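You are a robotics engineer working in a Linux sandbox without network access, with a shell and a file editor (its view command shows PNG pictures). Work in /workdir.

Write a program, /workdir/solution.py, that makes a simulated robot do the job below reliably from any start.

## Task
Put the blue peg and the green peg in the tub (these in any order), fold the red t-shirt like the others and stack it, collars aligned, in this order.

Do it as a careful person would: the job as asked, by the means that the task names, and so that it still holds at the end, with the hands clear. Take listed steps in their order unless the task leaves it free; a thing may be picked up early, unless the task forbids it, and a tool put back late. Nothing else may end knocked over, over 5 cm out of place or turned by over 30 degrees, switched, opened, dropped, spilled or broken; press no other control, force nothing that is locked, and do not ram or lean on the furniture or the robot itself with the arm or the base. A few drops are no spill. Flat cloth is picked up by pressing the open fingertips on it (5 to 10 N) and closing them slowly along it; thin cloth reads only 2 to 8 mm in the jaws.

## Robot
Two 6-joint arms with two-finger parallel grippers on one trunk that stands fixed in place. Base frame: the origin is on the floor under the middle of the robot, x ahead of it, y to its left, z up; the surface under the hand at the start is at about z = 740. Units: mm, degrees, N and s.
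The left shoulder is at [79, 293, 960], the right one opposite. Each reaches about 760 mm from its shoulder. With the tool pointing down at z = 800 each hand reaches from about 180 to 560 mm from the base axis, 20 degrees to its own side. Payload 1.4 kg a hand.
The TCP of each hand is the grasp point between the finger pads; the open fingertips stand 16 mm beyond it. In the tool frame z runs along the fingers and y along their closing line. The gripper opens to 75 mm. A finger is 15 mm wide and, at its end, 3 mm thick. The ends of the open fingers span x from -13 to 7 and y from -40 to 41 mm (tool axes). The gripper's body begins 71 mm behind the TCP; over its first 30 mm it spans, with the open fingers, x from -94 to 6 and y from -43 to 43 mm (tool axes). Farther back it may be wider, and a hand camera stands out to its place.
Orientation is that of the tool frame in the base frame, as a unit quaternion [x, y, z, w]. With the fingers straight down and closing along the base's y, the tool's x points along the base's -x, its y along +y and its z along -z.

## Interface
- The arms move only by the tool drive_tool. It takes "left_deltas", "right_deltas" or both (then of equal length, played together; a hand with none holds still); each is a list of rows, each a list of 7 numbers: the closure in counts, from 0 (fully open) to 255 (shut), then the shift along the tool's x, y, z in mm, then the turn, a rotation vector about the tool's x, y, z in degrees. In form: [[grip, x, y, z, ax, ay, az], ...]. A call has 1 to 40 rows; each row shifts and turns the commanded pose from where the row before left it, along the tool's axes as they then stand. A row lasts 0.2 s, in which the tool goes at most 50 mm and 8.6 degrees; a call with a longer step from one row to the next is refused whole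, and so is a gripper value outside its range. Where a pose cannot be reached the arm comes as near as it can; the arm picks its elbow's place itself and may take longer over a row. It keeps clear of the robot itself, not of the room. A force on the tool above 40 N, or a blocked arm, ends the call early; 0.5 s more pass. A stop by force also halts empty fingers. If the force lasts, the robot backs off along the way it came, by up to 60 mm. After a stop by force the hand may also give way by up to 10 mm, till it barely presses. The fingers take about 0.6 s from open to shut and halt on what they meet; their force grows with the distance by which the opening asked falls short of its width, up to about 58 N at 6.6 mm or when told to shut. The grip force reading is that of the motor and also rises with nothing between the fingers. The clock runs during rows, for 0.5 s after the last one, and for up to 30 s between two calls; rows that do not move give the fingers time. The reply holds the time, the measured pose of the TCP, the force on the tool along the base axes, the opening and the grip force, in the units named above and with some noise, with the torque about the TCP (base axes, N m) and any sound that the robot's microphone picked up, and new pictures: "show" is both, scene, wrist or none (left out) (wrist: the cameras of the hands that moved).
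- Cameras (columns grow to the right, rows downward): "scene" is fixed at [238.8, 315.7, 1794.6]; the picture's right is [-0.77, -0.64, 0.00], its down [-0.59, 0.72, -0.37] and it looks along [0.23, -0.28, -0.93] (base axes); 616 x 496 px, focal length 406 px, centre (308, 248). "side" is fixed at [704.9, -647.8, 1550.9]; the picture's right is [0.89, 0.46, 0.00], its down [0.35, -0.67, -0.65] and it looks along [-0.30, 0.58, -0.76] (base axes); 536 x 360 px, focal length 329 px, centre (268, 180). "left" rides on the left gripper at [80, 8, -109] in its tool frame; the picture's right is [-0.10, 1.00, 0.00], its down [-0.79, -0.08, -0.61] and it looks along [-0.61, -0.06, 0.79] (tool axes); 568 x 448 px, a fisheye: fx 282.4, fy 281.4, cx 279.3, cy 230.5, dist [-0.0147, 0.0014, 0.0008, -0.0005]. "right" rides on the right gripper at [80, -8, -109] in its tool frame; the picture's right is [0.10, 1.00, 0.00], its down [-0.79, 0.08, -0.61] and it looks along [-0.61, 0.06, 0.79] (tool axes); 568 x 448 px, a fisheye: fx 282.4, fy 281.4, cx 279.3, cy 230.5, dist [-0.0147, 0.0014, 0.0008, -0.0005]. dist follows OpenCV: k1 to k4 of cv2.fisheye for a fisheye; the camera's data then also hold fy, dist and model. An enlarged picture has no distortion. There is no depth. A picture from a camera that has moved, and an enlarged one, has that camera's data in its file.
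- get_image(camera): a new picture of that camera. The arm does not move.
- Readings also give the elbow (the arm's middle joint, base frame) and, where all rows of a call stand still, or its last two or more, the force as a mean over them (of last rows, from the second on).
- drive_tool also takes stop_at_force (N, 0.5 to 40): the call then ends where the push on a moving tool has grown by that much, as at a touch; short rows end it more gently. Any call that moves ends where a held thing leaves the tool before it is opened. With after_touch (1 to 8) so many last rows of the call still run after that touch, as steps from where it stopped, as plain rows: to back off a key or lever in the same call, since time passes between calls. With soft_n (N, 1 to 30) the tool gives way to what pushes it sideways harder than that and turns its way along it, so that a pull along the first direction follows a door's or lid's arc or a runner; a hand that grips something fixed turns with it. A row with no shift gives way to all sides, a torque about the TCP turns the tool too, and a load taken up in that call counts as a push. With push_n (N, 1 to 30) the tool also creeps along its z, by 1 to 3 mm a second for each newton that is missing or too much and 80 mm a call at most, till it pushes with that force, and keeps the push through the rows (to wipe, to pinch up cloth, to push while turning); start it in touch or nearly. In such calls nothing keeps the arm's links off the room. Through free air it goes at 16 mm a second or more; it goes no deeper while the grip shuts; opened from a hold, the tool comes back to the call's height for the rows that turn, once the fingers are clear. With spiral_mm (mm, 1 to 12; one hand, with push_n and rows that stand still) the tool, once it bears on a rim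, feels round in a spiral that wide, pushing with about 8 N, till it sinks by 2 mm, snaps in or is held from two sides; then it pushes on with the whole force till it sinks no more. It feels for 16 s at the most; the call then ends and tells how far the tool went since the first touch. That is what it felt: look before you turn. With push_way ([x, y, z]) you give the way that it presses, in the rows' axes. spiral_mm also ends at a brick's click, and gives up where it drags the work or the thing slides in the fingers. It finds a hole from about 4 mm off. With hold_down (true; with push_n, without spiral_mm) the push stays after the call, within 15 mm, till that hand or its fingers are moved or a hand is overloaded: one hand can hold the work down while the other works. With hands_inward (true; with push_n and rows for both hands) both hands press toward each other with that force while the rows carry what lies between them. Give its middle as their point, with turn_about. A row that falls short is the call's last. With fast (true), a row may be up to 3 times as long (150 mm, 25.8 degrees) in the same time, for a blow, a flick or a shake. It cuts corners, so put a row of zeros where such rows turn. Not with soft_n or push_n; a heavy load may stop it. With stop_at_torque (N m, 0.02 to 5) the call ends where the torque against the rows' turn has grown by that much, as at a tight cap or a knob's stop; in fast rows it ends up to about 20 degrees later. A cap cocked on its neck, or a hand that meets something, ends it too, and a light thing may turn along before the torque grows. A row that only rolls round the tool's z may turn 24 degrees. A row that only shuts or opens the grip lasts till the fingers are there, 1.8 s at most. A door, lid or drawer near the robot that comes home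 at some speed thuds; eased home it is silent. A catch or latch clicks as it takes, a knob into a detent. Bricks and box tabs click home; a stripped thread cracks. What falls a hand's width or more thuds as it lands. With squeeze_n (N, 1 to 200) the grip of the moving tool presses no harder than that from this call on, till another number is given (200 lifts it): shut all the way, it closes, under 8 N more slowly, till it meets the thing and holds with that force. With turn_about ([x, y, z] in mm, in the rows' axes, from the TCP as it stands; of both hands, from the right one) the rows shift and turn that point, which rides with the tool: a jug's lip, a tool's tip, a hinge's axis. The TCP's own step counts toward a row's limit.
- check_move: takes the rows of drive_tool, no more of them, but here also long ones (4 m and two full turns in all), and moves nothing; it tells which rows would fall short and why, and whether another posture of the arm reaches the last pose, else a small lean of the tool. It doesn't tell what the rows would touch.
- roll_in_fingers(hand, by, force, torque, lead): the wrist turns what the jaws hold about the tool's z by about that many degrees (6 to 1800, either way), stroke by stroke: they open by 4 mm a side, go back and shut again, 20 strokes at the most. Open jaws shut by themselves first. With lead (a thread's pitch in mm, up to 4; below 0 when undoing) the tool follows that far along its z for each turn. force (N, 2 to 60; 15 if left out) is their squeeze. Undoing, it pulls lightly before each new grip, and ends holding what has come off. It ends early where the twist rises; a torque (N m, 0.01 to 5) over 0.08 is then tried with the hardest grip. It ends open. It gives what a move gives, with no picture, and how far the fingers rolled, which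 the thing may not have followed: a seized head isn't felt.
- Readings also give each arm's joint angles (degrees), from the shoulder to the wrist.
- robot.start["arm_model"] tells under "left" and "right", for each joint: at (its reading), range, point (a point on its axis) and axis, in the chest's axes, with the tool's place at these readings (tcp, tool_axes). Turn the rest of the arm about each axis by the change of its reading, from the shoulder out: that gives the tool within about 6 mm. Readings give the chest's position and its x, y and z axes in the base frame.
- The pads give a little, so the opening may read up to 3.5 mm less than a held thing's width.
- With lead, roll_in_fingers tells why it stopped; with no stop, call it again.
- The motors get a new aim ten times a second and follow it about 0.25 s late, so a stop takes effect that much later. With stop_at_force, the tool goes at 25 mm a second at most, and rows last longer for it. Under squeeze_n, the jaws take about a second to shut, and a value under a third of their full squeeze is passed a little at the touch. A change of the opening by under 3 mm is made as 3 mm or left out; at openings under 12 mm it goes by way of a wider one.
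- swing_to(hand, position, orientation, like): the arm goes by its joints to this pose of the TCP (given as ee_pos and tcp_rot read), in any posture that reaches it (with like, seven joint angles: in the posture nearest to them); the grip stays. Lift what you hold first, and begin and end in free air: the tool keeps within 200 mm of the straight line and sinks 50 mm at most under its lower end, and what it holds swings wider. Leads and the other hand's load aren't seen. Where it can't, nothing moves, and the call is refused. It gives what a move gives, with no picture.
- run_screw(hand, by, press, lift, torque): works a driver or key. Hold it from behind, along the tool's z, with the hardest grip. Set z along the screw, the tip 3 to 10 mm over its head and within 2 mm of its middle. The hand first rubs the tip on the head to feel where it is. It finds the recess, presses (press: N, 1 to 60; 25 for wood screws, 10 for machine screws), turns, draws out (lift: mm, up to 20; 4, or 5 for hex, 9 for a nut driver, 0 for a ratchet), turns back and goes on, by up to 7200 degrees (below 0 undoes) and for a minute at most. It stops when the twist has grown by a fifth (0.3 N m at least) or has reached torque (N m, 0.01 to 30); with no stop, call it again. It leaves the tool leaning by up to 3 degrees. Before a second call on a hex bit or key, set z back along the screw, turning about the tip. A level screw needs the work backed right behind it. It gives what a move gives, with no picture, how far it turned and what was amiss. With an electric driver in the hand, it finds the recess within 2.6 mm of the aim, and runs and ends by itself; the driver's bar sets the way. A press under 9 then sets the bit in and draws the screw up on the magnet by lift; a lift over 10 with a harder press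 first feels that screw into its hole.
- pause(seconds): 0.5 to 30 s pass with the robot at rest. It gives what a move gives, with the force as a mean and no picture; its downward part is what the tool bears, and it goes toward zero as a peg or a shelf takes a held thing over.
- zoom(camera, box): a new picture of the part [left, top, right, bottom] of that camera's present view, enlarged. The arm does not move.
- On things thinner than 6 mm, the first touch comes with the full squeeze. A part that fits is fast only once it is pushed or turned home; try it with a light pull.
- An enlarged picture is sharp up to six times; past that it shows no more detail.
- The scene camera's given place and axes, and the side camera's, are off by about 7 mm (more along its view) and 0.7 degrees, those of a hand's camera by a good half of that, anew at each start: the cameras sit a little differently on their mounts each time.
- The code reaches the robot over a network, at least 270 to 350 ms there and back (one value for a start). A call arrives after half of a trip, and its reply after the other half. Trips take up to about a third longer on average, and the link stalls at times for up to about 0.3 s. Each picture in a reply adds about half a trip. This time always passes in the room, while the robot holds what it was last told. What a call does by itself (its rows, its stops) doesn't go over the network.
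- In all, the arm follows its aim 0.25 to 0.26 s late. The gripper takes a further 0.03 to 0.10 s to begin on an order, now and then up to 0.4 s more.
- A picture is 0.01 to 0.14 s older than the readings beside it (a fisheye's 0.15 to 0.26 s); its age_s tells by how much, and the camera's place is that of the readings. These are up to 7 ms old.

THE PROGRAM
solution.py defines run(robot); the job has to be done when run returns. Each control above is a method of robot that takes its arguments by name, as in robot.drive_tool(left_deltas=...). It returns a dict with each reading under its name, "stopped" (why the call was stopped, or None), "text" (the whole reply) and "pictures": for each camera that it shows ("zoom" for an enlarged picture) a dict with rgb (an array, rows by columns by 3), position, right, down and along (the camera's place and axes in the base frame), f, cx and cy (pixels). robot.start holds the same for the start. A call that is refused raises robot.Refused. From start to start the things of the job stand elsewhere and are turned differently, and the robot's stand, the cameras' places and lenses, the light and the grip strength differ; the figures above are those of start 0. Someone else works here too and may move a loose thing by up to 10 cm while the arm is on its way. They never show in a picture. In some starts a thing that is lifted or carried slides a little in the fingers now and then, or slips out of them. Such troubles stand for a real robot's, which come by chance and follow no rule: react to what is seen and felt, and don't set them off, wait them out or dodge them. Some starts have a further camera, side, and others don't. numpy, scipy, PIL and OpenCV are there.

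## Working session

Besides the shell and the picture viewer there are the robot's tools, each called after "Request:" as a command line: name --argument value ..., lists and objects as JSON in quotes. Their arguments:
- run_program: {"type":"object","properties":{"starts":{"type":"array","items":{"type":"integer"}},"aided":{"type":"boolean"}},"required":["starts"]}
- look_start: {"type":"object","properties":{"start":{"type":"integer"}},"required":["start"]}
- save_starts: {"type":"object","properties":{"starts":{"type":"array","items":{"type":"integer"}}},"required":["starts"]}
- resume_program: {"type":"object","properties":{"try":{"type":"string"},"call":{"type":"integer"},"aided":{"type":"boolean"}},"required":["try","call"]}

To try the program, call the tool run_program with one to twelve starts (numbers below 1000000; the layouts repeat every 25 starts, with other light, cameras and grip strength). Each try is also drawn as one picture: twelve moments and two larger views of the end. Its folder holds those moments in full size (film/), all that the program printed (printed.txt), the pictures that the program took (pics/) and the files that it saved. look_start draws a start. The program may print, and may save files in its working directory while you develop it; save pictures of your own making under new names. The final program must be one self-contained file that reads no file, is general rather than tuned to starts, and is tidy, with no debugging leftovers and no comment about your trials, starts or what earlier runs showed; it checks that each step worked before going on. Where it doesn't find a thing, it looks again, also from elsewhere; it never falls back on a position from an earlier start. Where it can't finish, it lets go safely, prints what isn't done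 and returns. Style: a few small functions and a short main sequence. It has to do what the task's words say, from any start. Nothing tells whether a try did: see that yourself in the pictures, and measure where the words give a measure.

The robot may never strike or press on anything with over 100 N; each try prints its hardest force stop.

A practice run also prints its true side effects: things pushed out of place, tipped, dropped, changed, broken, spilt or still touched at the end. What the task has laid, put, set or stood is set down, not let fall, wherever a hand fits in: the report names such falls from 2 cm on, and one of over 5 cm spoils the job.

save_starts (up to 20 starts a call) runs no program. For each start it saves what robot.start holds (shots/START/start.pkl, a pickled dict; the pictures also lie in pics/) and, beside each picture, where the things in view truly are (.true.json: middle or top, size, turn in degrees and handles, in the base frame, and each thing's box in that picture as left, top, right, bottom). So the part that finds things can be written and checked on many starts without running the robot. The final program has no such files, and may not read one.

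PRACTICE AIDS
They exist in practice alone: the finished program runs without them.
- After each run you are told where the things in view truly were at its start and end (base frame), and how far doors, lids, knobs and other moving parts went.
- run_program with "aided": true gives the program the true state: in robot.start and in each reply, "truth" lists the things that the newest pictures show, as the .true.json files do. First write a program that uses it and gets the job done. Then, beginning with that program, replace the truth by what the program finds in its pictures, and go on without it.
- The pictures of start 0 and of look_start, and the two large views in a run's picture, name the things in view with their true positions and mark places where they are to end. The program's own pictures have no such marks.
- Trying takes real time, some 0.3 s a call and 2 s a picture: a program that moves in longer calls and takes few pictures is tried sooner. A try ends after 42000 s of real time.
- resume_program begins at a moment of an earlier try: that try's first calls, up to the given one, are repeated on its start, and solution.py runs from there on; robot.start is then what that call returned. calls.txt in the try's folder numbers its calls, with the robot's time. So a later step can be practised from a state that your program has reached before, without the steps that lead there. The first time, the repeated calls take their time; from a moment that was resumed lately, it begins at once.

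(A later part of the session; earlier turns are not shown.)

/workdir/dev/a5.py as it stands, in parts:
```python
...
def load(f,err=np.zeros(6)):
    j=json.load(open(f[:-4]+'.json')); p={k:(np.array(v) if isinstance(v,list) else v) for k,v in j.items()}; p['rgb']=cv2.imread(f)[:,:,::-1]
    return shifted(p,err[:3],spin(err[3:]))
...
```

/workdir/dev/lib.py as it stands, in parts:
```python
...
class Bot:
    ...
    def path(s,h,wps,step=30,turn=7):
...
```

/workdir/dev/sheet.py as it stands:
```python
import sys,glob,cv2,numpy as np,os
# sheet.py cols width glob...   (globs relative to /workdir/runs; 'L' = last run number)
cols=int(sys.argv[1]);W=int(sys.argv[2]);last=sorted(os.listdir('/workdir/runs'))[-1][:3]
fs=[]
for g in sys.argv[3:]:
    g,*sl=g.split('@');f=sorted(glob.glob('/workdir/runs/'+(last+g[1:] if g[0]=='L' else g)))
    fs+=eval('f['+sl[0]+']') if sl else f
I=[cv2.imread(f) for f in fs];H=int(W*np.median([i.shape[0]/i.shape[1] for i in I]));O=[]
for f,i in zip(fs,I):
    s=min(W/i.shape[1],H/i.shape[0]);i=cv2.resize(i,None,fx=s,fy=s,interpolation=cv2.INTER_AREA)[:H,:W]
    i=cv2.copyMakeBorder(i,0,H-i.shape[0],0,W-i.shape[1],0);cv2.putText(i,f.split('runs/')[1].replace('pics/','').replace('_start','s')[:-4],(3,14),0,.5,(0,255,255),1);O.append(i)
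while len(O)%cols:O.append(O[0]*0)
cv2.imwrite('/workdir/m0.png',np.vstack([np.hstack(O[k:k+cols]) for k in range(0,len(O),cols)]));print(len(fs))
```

View /workdir/m0.png

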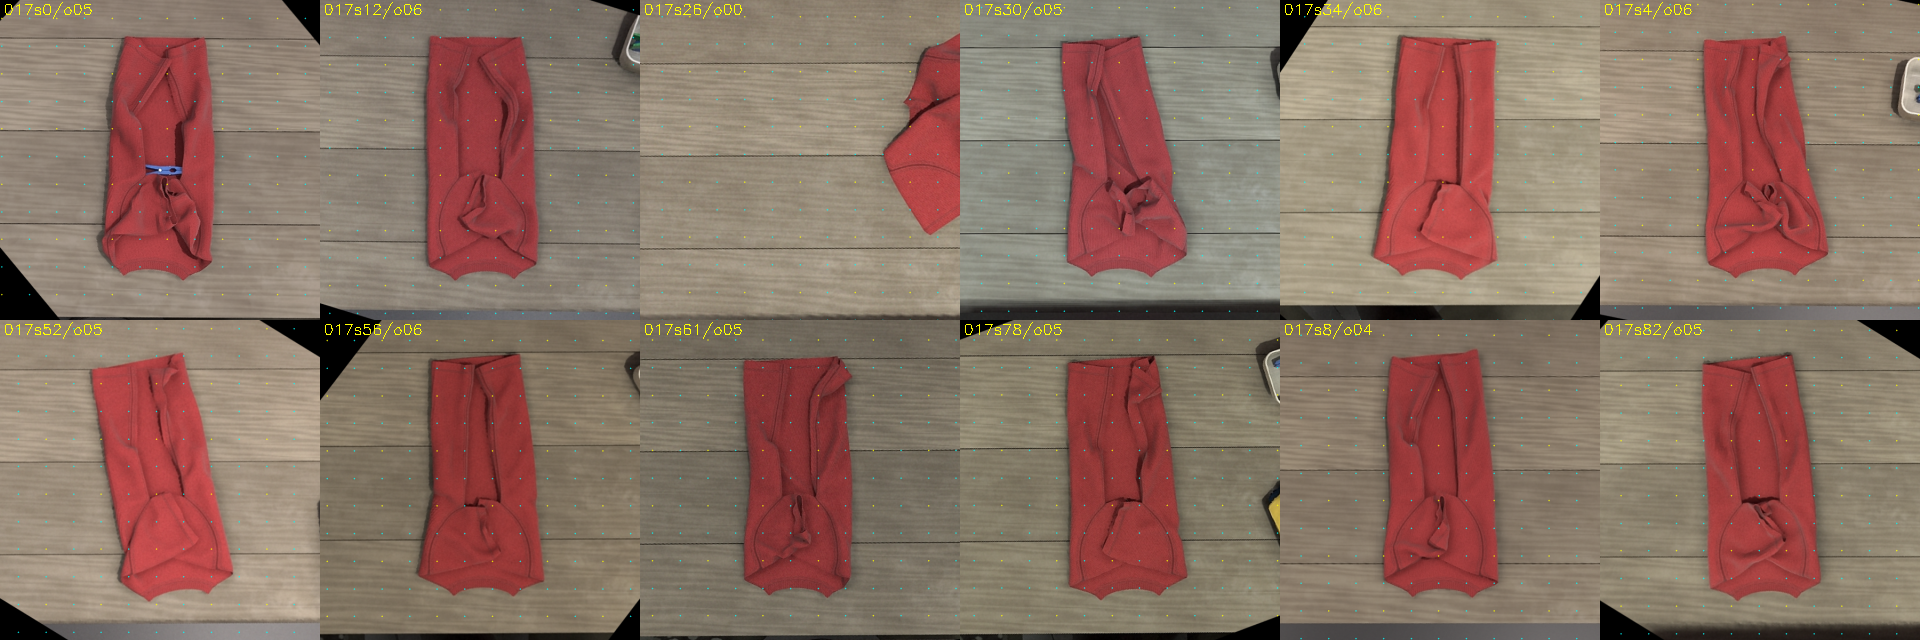

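```bash
cd /workdir/runs; ls 010_start25 011_start8 012_start8 | tr '\n' ' '
```

```text
010_start25: calls.txt film film.png log.txt o0.png o1.png o2.png o3.png o4.png o5.png pics printed.txt solution.py state_cal.txt state_o0.txt state_o1.txt state_o2.txt state_o3.txt state_o4.txt state_o5.txt  011_start8: calls.txt film film.png log.txt o0.png o1.png o2.png o3.png o4.png pics printed.txt solution.py state_cal.txt state_o0.txt state_o1.txt state_o2.txt state_o3.txt state_o4.txt  012_start8: calls.txt film film.png log.txt o0.png o1.png o2.png o3.png o4.png o5.png pics printed.txt solution.py state_cal.txt state_o0.txt state_o1.txt state_o2.txt state_o3.txt state_o4.txt state_o5.txt 
```

```bash
cd /workdir/dev; args=""; for d in 010_start75 010_start25 010_start125 011_start8 011_start58 011_start83 011_start133 011_start33 011_start108 012_start8 012_start83 012_start183 012_start108 012_start133 012_start33 012_start58 012_start158; do args="$args $d/o2.png"; done; python3 sheet.py 6 330 $args
```

```text
16
```

View /workdir/m0.png

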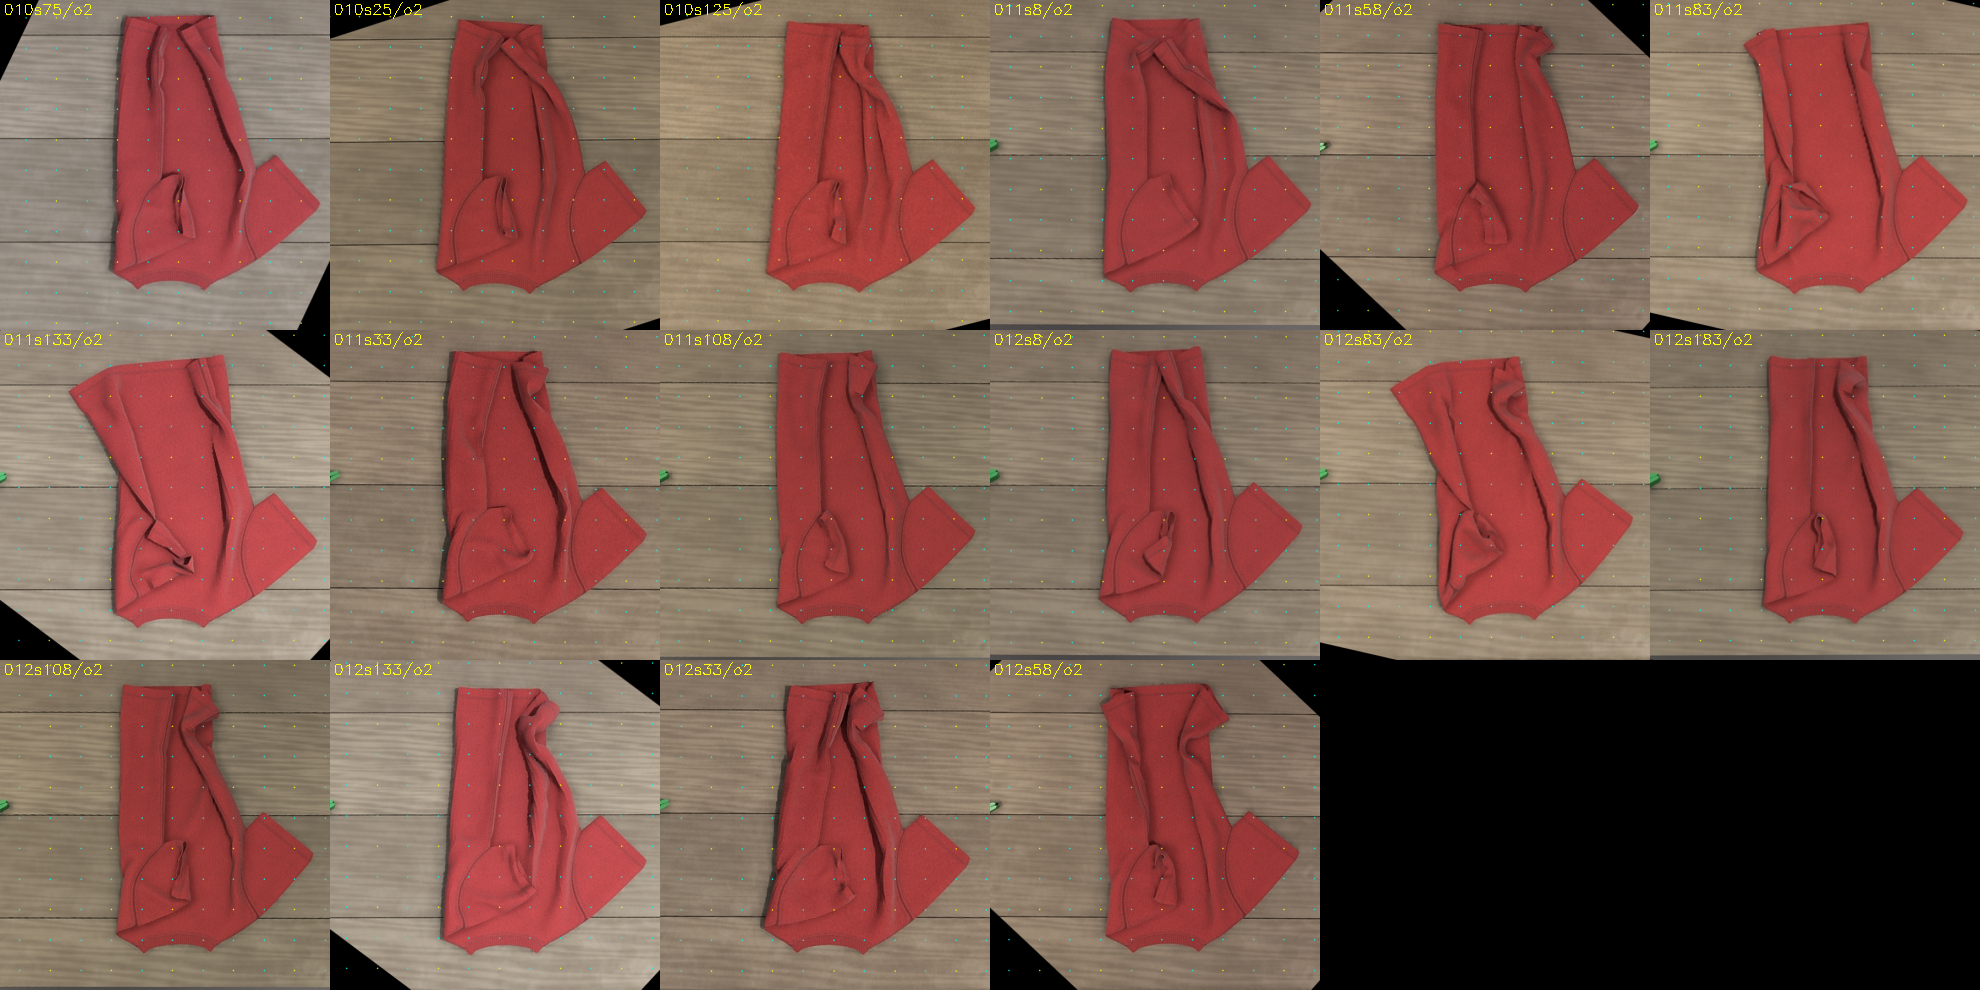

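```bash
cd /workdir/runs; python3 - <<'E'
import glob,json,cv2,numpy as np
for s in (5,4,1,9):
    fs=sorted(glob.glob(f'019_start{s}/pics/*.png'))
    print(s,[f.split('/')[-1][:-4] for f in fs[-26:]])
E
```

```text
5 ['082_zoom', '084_left', '094_zoom', '099_left', '099_right', '104_zoom', '105_left', '105_right', '106_zoom', '107_left', '107_right', '113_zoom', '116_right', '118_zoom', '119_zoom', '128_left', '128_right', '129_zoom', '130_left', '130_right', '131_left', '131_right', '133_left', '134_right', '140_right', '142_zoom']
4 ['082_zoom', '084_left', '093_zoom', '098_left', '098_right', '103_zoom', '104_left', '104_right', '106_zoom', '107_left', '107_right', '113_zoom', '115_right', '118_zoom', '119_zoom', '127_left', '127_right', '129_zoom', '130_left', '130_right', '131_left', '131_right', '132_left', '133_right', '139_right', '142_zoom']
1 ['082_zoom', '084_right', '093_zoom', '098_left', '098_right', '103_zoom', '104_left', '104_right', '106_zoom', '107_left', '107_right', '113_zoom', '115_right', '117_zoom', '118_zoom', '127_left', '127_right', '128_zoom', '129_left', '129_right', '131_left', '131_right', '132_left', '133_right', '139_right', '141_zoom']
9 ['081_zoom', '083_left', '093_zoom', '098_left', '098_right', '103_zoom', '104_left', '104_right', '105_zoom', '106_left', '106_right', '112_zoom', '115_right', '117_zoom', '118_zoom', '126_left', '126_right', '128_zoom', '129_left', '129_right', '130_left', '130_right', '131_left', '132_right', '138_right', '140_zoom']
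```

```bash
cd /workdir/dev; python3 sheet.py 6 330 '019_start5/pics/10[4-7]*.png' '019_start4/pics/10[3-7]*.png' '019_start1/pics/10[3-7]*.png' '019_start9/pics/10[3-6]*.png'
```

```text
24
```

View /workdir/m0.png

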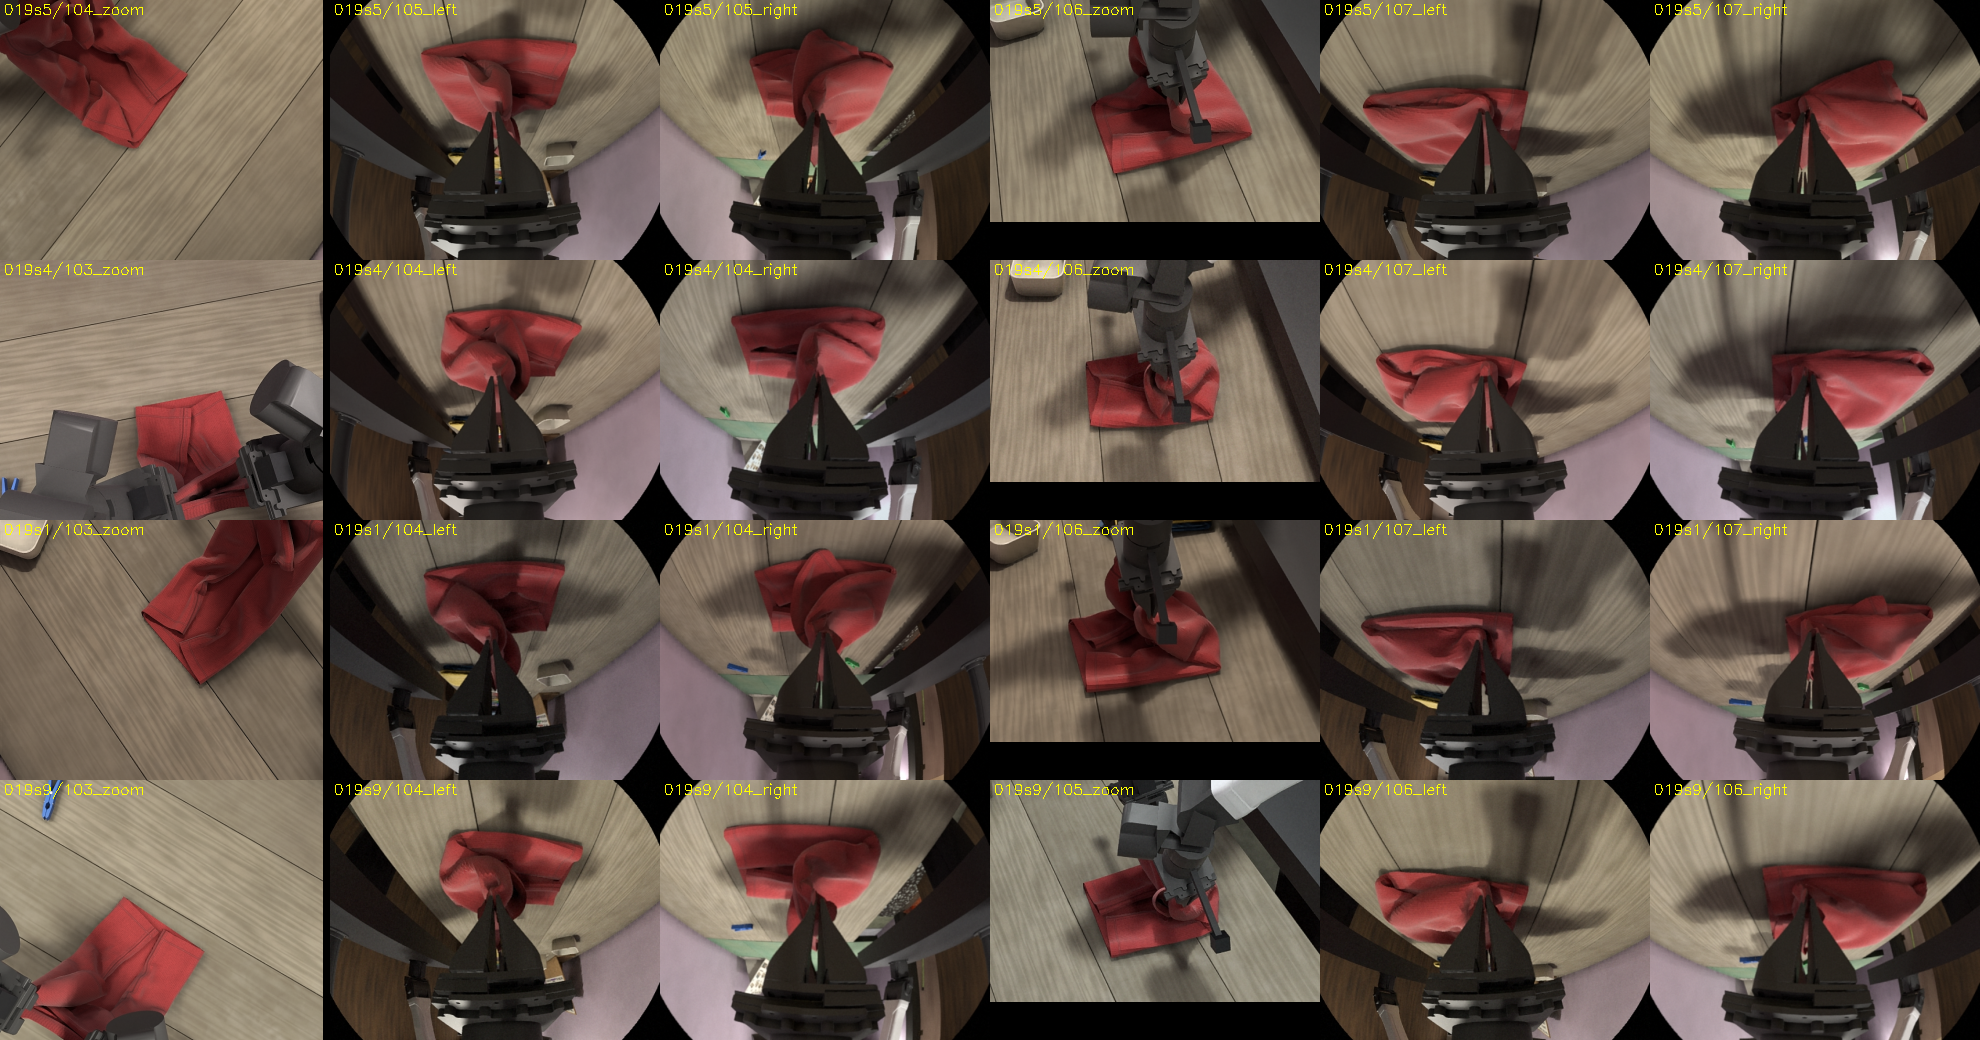

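```bash
cd /workdir; python3 - <<'E'
import json
T=json.load(open('shots/0/pics/000_scene.true.json'))
for t in T['things']:
    if 'shirt' in t['name'] or 'pile' in t['name']: print(json.dumps(t)[:900])
print([k for k in T if k!='things'], [t['name'] for t in T['things']])
import numpy as np
for n in range(13):
    T={t['name']:t for t in json.load(open(f'shots/{n}/pics/000_scene.true.json'))['things']}; r=T['red t-shirt']
    nk=np.array(r['neck'][:2]); h=np.array(r['own_corners'])[:2,:2].mean(0); print(n,nk.round(),h.round(),np.degrees(np.arctan2(*(h-nk)[::-1])).round(1))
E
grep -B6 MISSED runs/019_start10/log.txt | cut -c1-150
```

```text
{"name": "red t-shirt", "centre": [444.0, 15.0, 742.0], "corners": [[677.0, 179.0, 742.0], [332.0, 269.0, 743.0], [326.0, -236.0, 743.0], [674.0, -154.0, 742.0]], "top_z": 748.0, "own_corners": [[677.0, 179.0, 742.0], [674.0, -154.0, 742.0], [326.0, -236.0, 743.0], [332.0, 269.0, 743.0]], "lies_open": 1.0, "neck": [241.0, 17.0, 742.0], "box": [218, 186, 409, 375]}
{"name": "folded yellow t-shirt", "centre": [339.0, -402.0, 771.0], "size": [189.0, 229.0, 21.0], "yaw": -86.0, "tilt": 0, "foot_top_z": [761.0, 782.0], "box": [412, 166, 485, 228]}
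{"name": "folded blue t-shirt", "centre": [352.0, -407.0, 750.0], "size": [189.0, 229.0, 21.0], "yaw": -89.0, "tilt": 0, "foot_top_z": [738.0, 762.0], "box": [422, 208, 454, 227]}
['time_s'] ['blue peg', 'peg tub', 'green peg', 'red t-shirt', 'folded yellow t-shirt', 'folded blue t-shirt', 'tub']
0 [241.  17.] [676.  12.] -0.6
1 [199. -49.] [632. -20.] 3.8
2 [192. -35.] [622.  19.] 7.1
3 [238. -35.] [671.  -8.] 3.6
4 [206.  78.] [638. 117.] 5.2
5 [197.  88.] [630. 119.] 4.1
6 [273.  16.] [707.  26.] 1.4
7 [197.  45.] [632.  64.] 2.6
8 [223. -17.] [657.  10.] 3.6
9 [243.  14.] [678.   8.] -0.9
10 [252. -12.] [682.  38.] 6.7
11 [270.  25.] [704.  48.] 3.0
12 [183. -75.] [618. -71.] 0.5
[ 2932] unmoved 88 8.4
[ 2932] unmoved 226 5.3
[ 2964]  167.4 touch_down l goal [256.8  67.2 744.8] off [-1.9  3.6 -1.3] rot [-0.   0.5 -0.4] F [0.2 0.6 8.2] w 45.5 
[ 2964]  167.4 touch_down r goal [261.6 -84.3 744.8] off [-2.7 -3.9 -2.7] rot [-0.3  0.6  0.6] F [-0.1 -1.1  6.4] w 45.5 
[ 3043]  170.4 pinch_edges l goal [279.6  70.5 743.6] off [-6.  -1.1  0.8] rot [1.3 0.  0.5] F [-3.7  1.4  2.9] w 3.3 
[ 3043]  170.4 pinch_edges r goal [284.4 -81.  742.1] off [-14.3  -4.3   0.6] rot [-2.8  0.6  0.8] F [-6.2 -2.2  4.2] w 0.0 
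[ 3043] MISSED
--
[ 3093] unmoved 234 3.3
[ 3093] unmoved 237 4.6
[ 3119]  175.5 touch_down l goal [260.3  67.7 744.8] off [-2.9  3.  -1.8] rot [ 0.1  0.6 -0.6] F [ 0.9 -0.4  9.1] w 52.8 
[ 3119]  175.5 touch_down r goal [265.1 -83.8 744.8] off [-4.7 -5.5 -2.7] rot [-0.6  0.8  0.9] F [0.2 0.  7.7] w 53.1 
[ 3196]  178.5 pinch_edges l goal [286.5  71.5 743.1] off [-5.4 -1.5  0.8] rot [1.1 0.  0.2] F [-4.4  0.6  2.8] w 2.0 
[ 3196]  178.5 pinch_edges r goal [291.3 -80.  742.1] off [-15.6  -5.5   0.1] rot [-2.9  1.1  1. ] F [-6.6 -1.9  3.9] w 0.0 
[ 3196] MISSED
```

```bash
cd /workdir/dev; args=""; for s in 0 7 10 9 3; do args="$args 019_start$s/pics/*_zoom.png@-2:-1 019_start$s/pics/*_right.png@-5:-1 019_start$s/pics/*_zoom.png@-1:"; done; python3 sheet.py 6 330 $args
```

```text
30
```

View /workdir/m0.png

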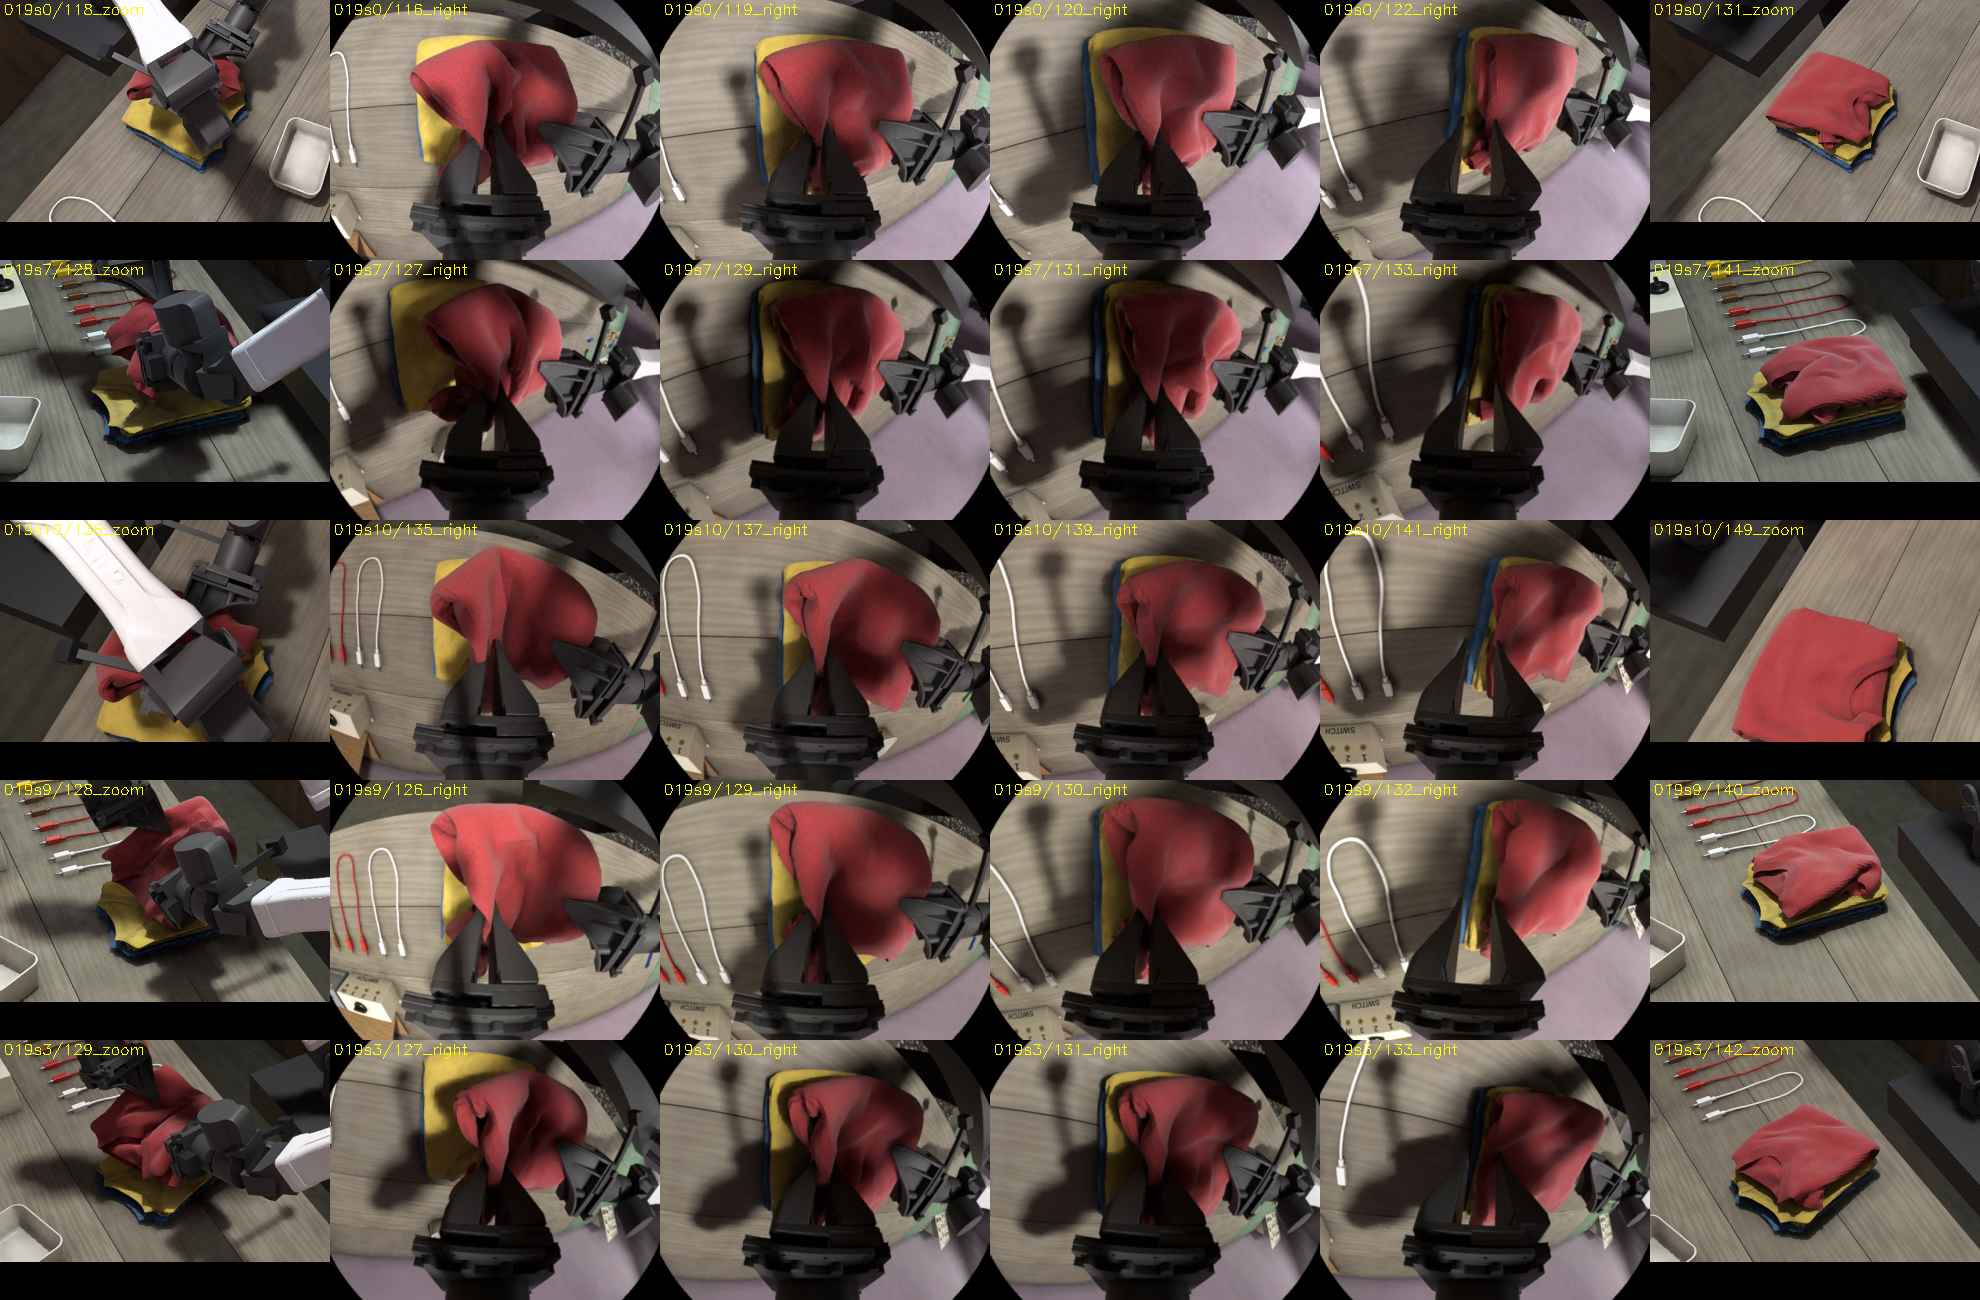

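```bash
cd /workdir/dev; args=""; for s in 0 1 3 4 5 6 7 9 11; do args="$args 019_start$s/pics/*_zoom.png@-1:"; done; python3 sheet.py 3 640 $args
```

```text
9
```

View /workdir/m0.png

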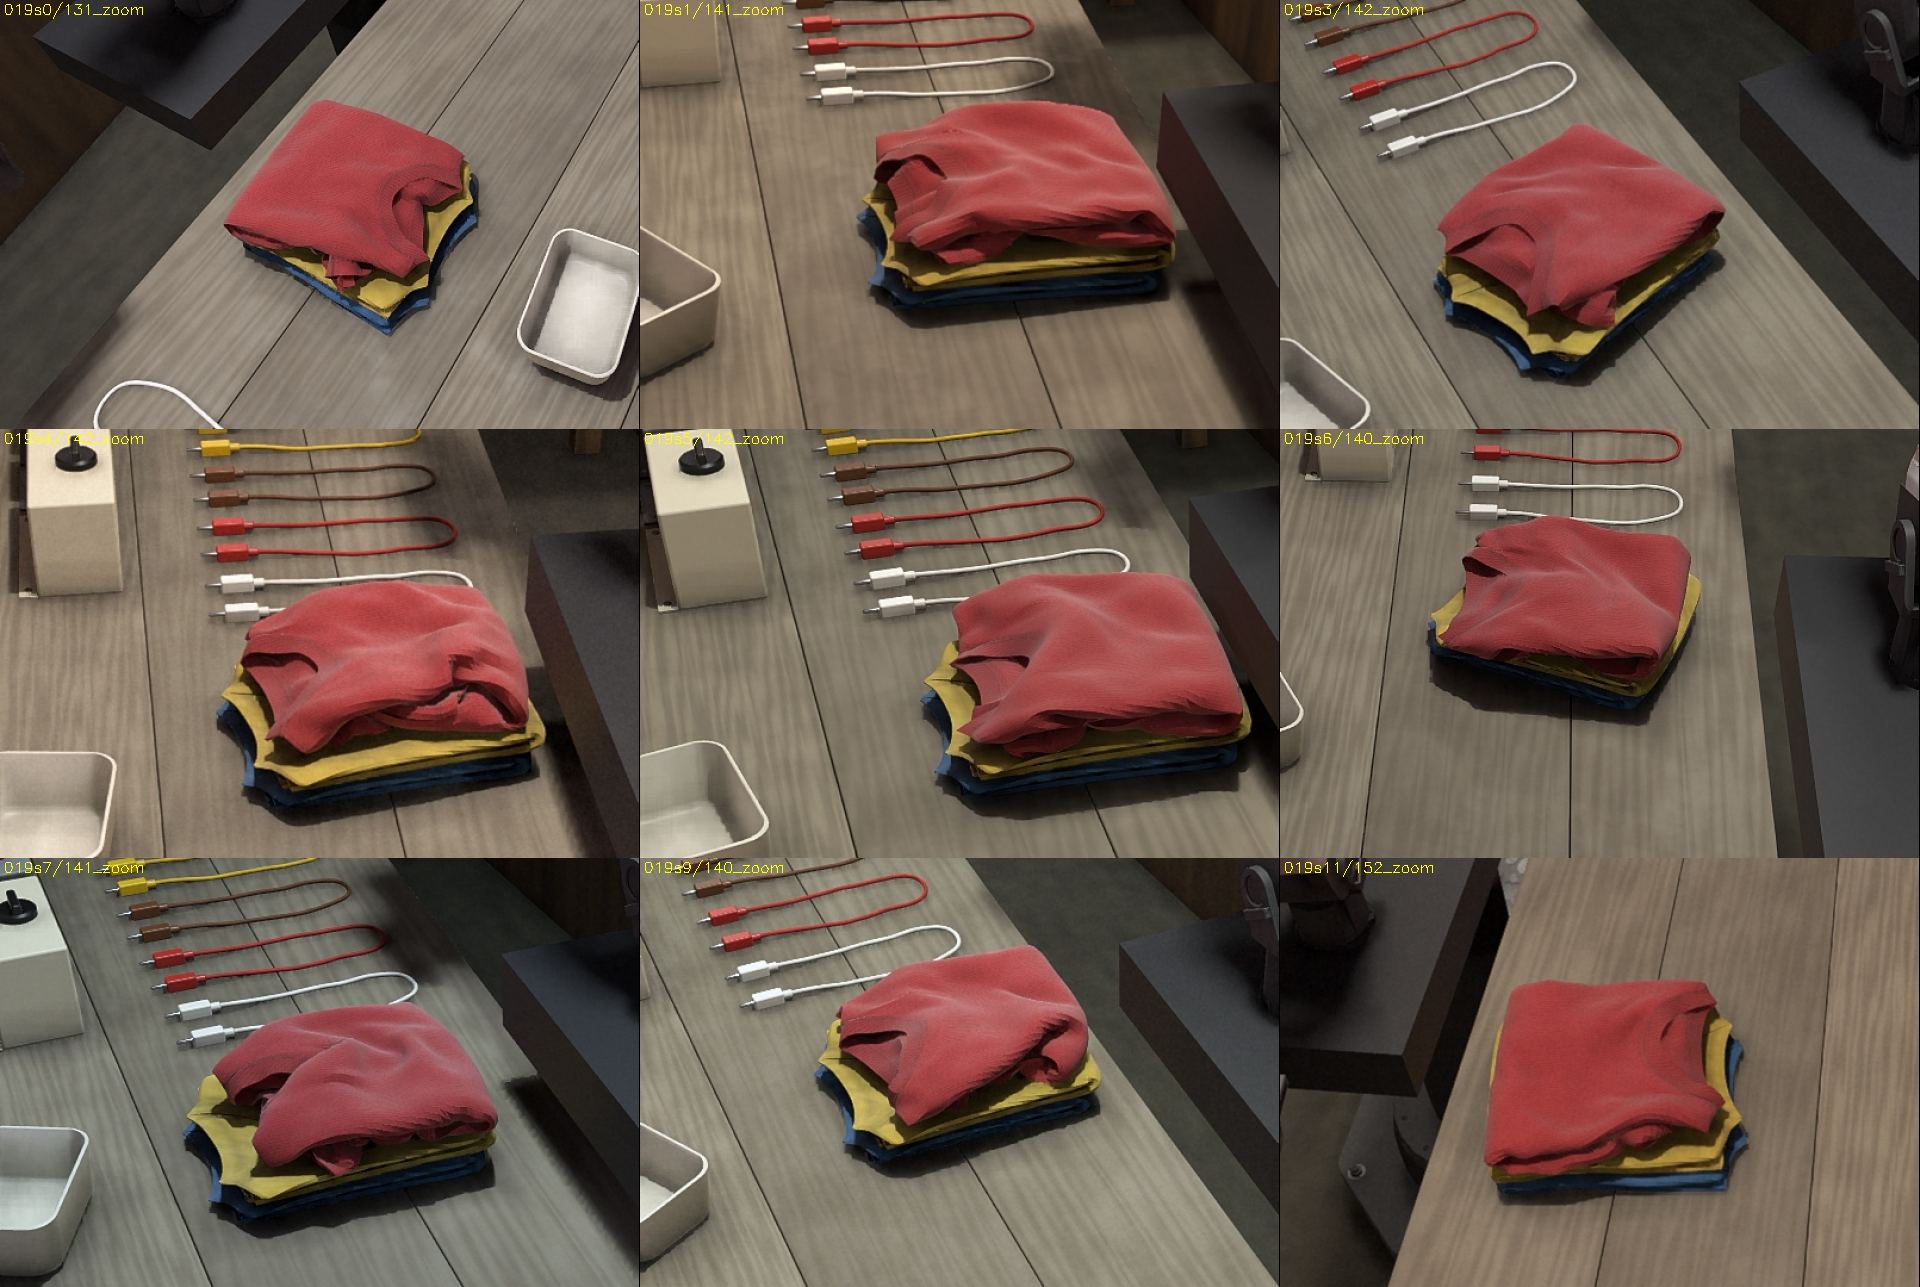

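```bash
cd /workdir/dev; args=""; for s in 1 3 4 5 9 11; do args="$args 019_start$s/pics/*_zoom.png@-2:-1"; done; python3 sheet.py 3 640 $args; grep -h "steep" /workdir/runs/019_*/log.txt | cut -c8-
```

```text
6
 steep 36 15 over [20. -0.]
 steep 39 39 over [0. 0.]
 steep 27 6 over [20. -0.]
 steep 30 30 over [20.  0.]
 steep 24 24 over [20. -0.]
 steep 45 33 over [0. 0.]
 steep 42 42 over [0. 0.]
 steep 39 39 over [0. 0.]
 steep 39 39 over [0. 0.]
 steep 24 12 over [0. 0.]
 steep 27 6 over [0. 0.]
```

View /workdir/m0.png

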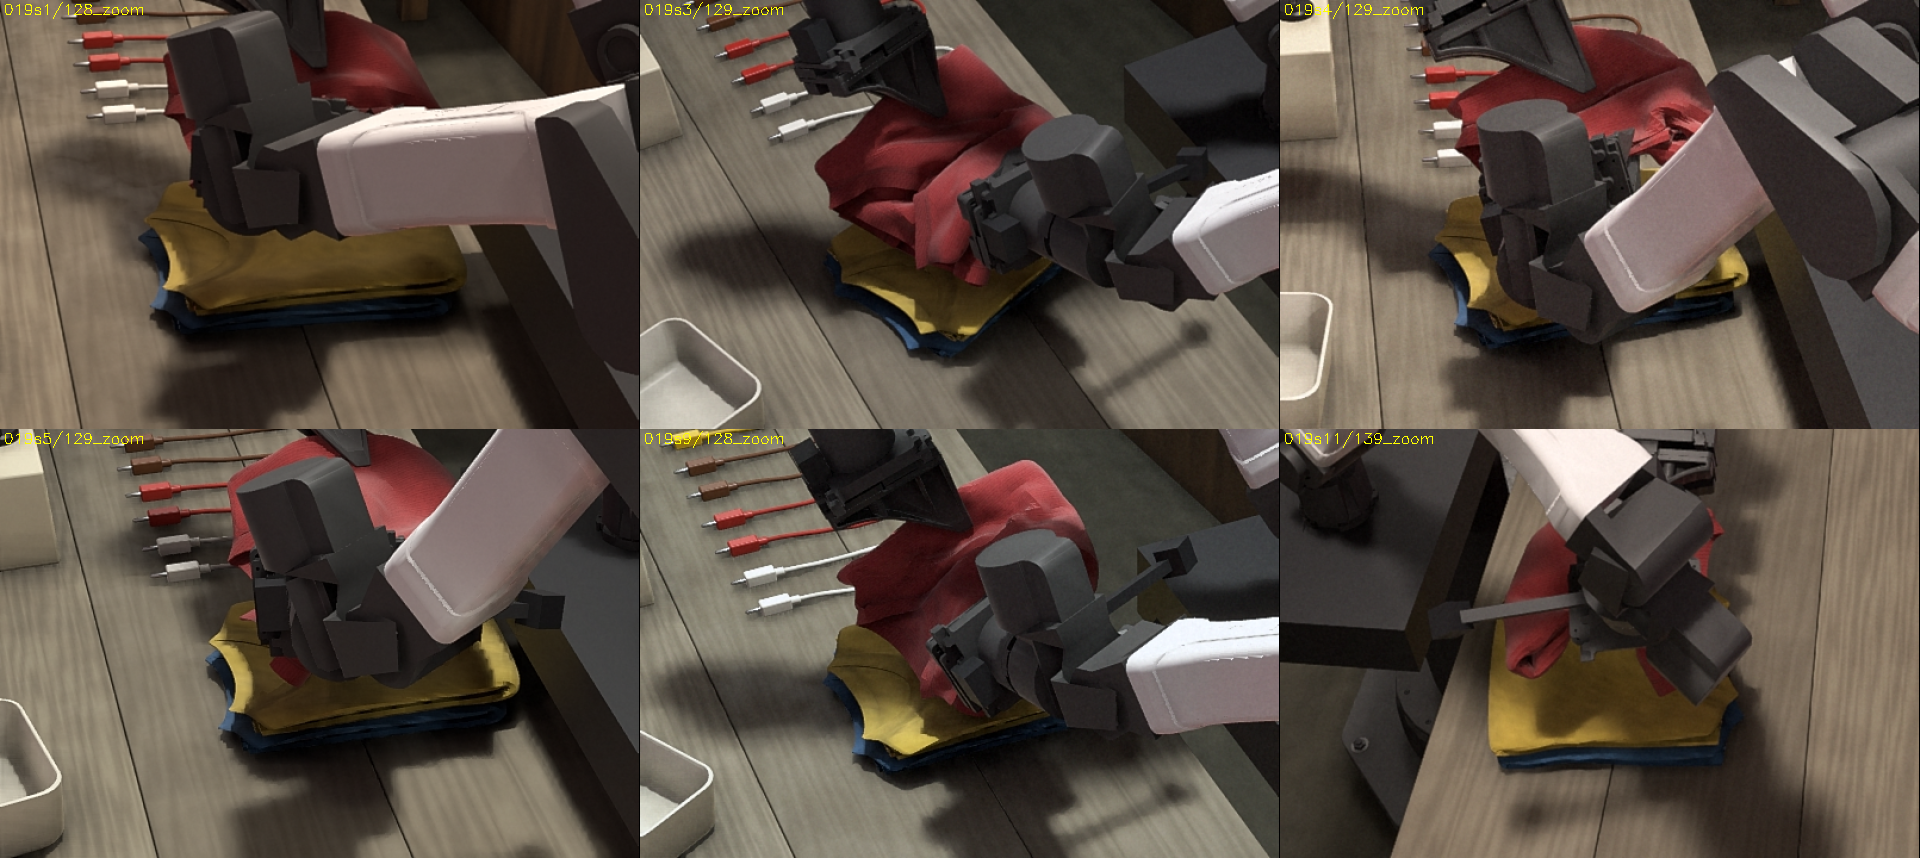

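```bash
cd /workdir; cp solution.py dev/build_019.py; cat > solution.py <<'E'
import time
def run(robot):
    t=time.time()
    for _ in range(12): robot.pause(seconds=1)
    r=robot.get_image(camera='scene')
    open('log.txt','w').write(f"{t} {time.time()}\n{[x for x in r.get('truth',[]) if 'red' in str(x)]}\n{type(r.get('truth'))}")
E
```

```text
(no output)
```

Request:
run_program --starts '[0]' --aided true

```text
start 0: the program ran to its end; ended at 22 s after 13 calls; force stops 0; side effects: none; picture: runs/020_start0/film.png
truly, at the start (base frame, mm): blue peg middle [430.0, 394.0, 747.0], turned -41.0 degrees; peg tub top [601.0, -387.0, 744.0], turned -83.0 degrees; green peg middle [560.0, 404.0, 747.0], turned -52.0 degrees; red t-shirt middle [444.0, 15.0, 742.0], its own corners (two of the hem, then the upper outer ends) [[677.0, 179.0, 742.0], [674.0, -154.0, 742.0], [326.0, -236.0, 743.0], [332.0, 269.0, 743.0]], the middle of its top edge [241.0, 17.0, 742.0], 100% lying open; folded yellow t-shirt middle [339.0, -402.0, 771.0], turned -86.0 degrees; folded blue t-shirt middle [352.0, -407.0, 750.0], turned -89.0 degrees; tub middle [601.0, -387.0, 765.0], turned -83.0 degrees
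truly, at the end (base frame, mm): blue peg middle [430.0, 394.0, 747.0], turned -41.0 degrees; peg tub top [601.0, -387.0, 744.0], turned -83.0 degrees; green peg middle [560.0, 404.0, 747.0], turned -52.0 degrees; red t-shirt middle [444.0, 15.0, 742.0], its own corners (two of the hem, then the upper outer ends) [[677.0, 179.0, 742.0], [674.0, -154.0, 742.0], [326.0, -236.0, 743.0], [332.0, 269.0, 743.0]], the middle of its top edge [241.0, 17.0, 742.0], 100% lying open; folded yellow t-shirt middle [339.0, -402.0, 771.0], turned -86.0 degrees; folded blue t-shirt middle [352.0, -407.0, 750.0], turned -89.0 degrees; tub middle [601.0, -387.0, 765.0], turned -83.0 degrees
```

Request:
run_program --starts '[1]' --aided true

```text
start 1: the program ran to its end; ended at 23 s after 13 calls; force stops 0; side effects: none; picture: runs/021_start1/film.png
truly, at the start (base frame, mm): blue peg middle [649.0, 306.0, 747.0], turned 142.0 degrees; peg tub top [574.0, -357.0, 744.0], turned -56.0 degrees; green peg middle [241.0, 252.0, 747.0], turned -48.0 degrees; red t-shirt middle [401.0, -35.0, 742.0], its own corners (two of the hem, then the upper outer ends) [[621.0, 146.0, 742.0], [643.0, -186.0, 742.0], [303.0, -295.0, 743.0], [269.0, 209.0, 743.0]], the middle of its top edge [199.0, -49.0, 742.0], 100% lying open; black key stem middle [320.0, 745.0, 764.0], turned -90.0 degrees; brass contact rail middle [385.0, 727.0, 755.0], turned -90.0 degrees; black key stem middle [320.0, 780.0, 764.0], turned -90.0 degrees; folded yellow t-shirt middle [276.0, -421.0, 771.0], turned -91.0 degrees; black key stem middle [320.0, 815.0, 764.0], turned -90.0 degrees; folded blue t-shirt middle [287.0, -430.0, 750.0], turned -93.0 degrees
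truly, at the end (base frame, mm): blue peg middle [649.0, 306.0, 747.0], turned 142.0 degrees; peg tub top [574.0, -357.0, 744.0], turned -56.0 degrees; green peg middle [241.0, 252.0, 747.0], turned -48.0 degrees; red t-shirt middle [401.0, -35.0, 742.0], its own corners (two of the hem, then the upper outer ends) [[621.0, 146.0, 742.0], [643.0, -186.0, 742.0], [303.0, -295.0, 743.0], [269.0, 209.0, 743.0]], the middle of its top edge [199.0, -49.0, 742.0], 100% lying open; black key stem middle [320.0, 745.0, 764.0], turned -90.0 degrees; brass contact rail middle [385.0, 727.0, 755.0], turned -90.0 degrees; black key stem middle [320.0, 780.0, 764.0], turned -90.0 degrees; folded yellow t-shirt middle [276.0, -421.0, 771.0], turned -91.0 degrees; black key stem middle [320.0, 815.0, 764.0], turned -90.0 degrees; folded blue t-shirt middle [287.0, -430.0, 750.0], turned -93.0 degrees
```

```bash
cd /workdir/runs; cat 020_start0/log.txt; echo; cat 021_start1/log.txt | head -1; cd ../dev; python3 - <<'E'
import sys,pickle,numpy as np
sys.path.insert(0,'.')
E
```

```text
1798616200.3985744 1798616235.4008787
[{'name': 'red t-shirt', 'centre': [444.0, 15.0, 742.0], 'corners': [[677.0, 179.0, 742.0], [332.0, 269.0, 743.0], [326.0, -236.0, 743.0], [674.0, -154.0, 742.0]], 'top_z': 748.0, 'own_corners': [[677.0, 179.0, 742.0], [674.0, -154.0, 742.0], [326.0, -236.0, 743.0], [332.0, 269.0, 743.0]], 'lies_open': 1.0, 'neck': [241.0, 17.0, 742.0]}]
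<class 'list'>
1798616268.2668638 1798616299.0426972
```

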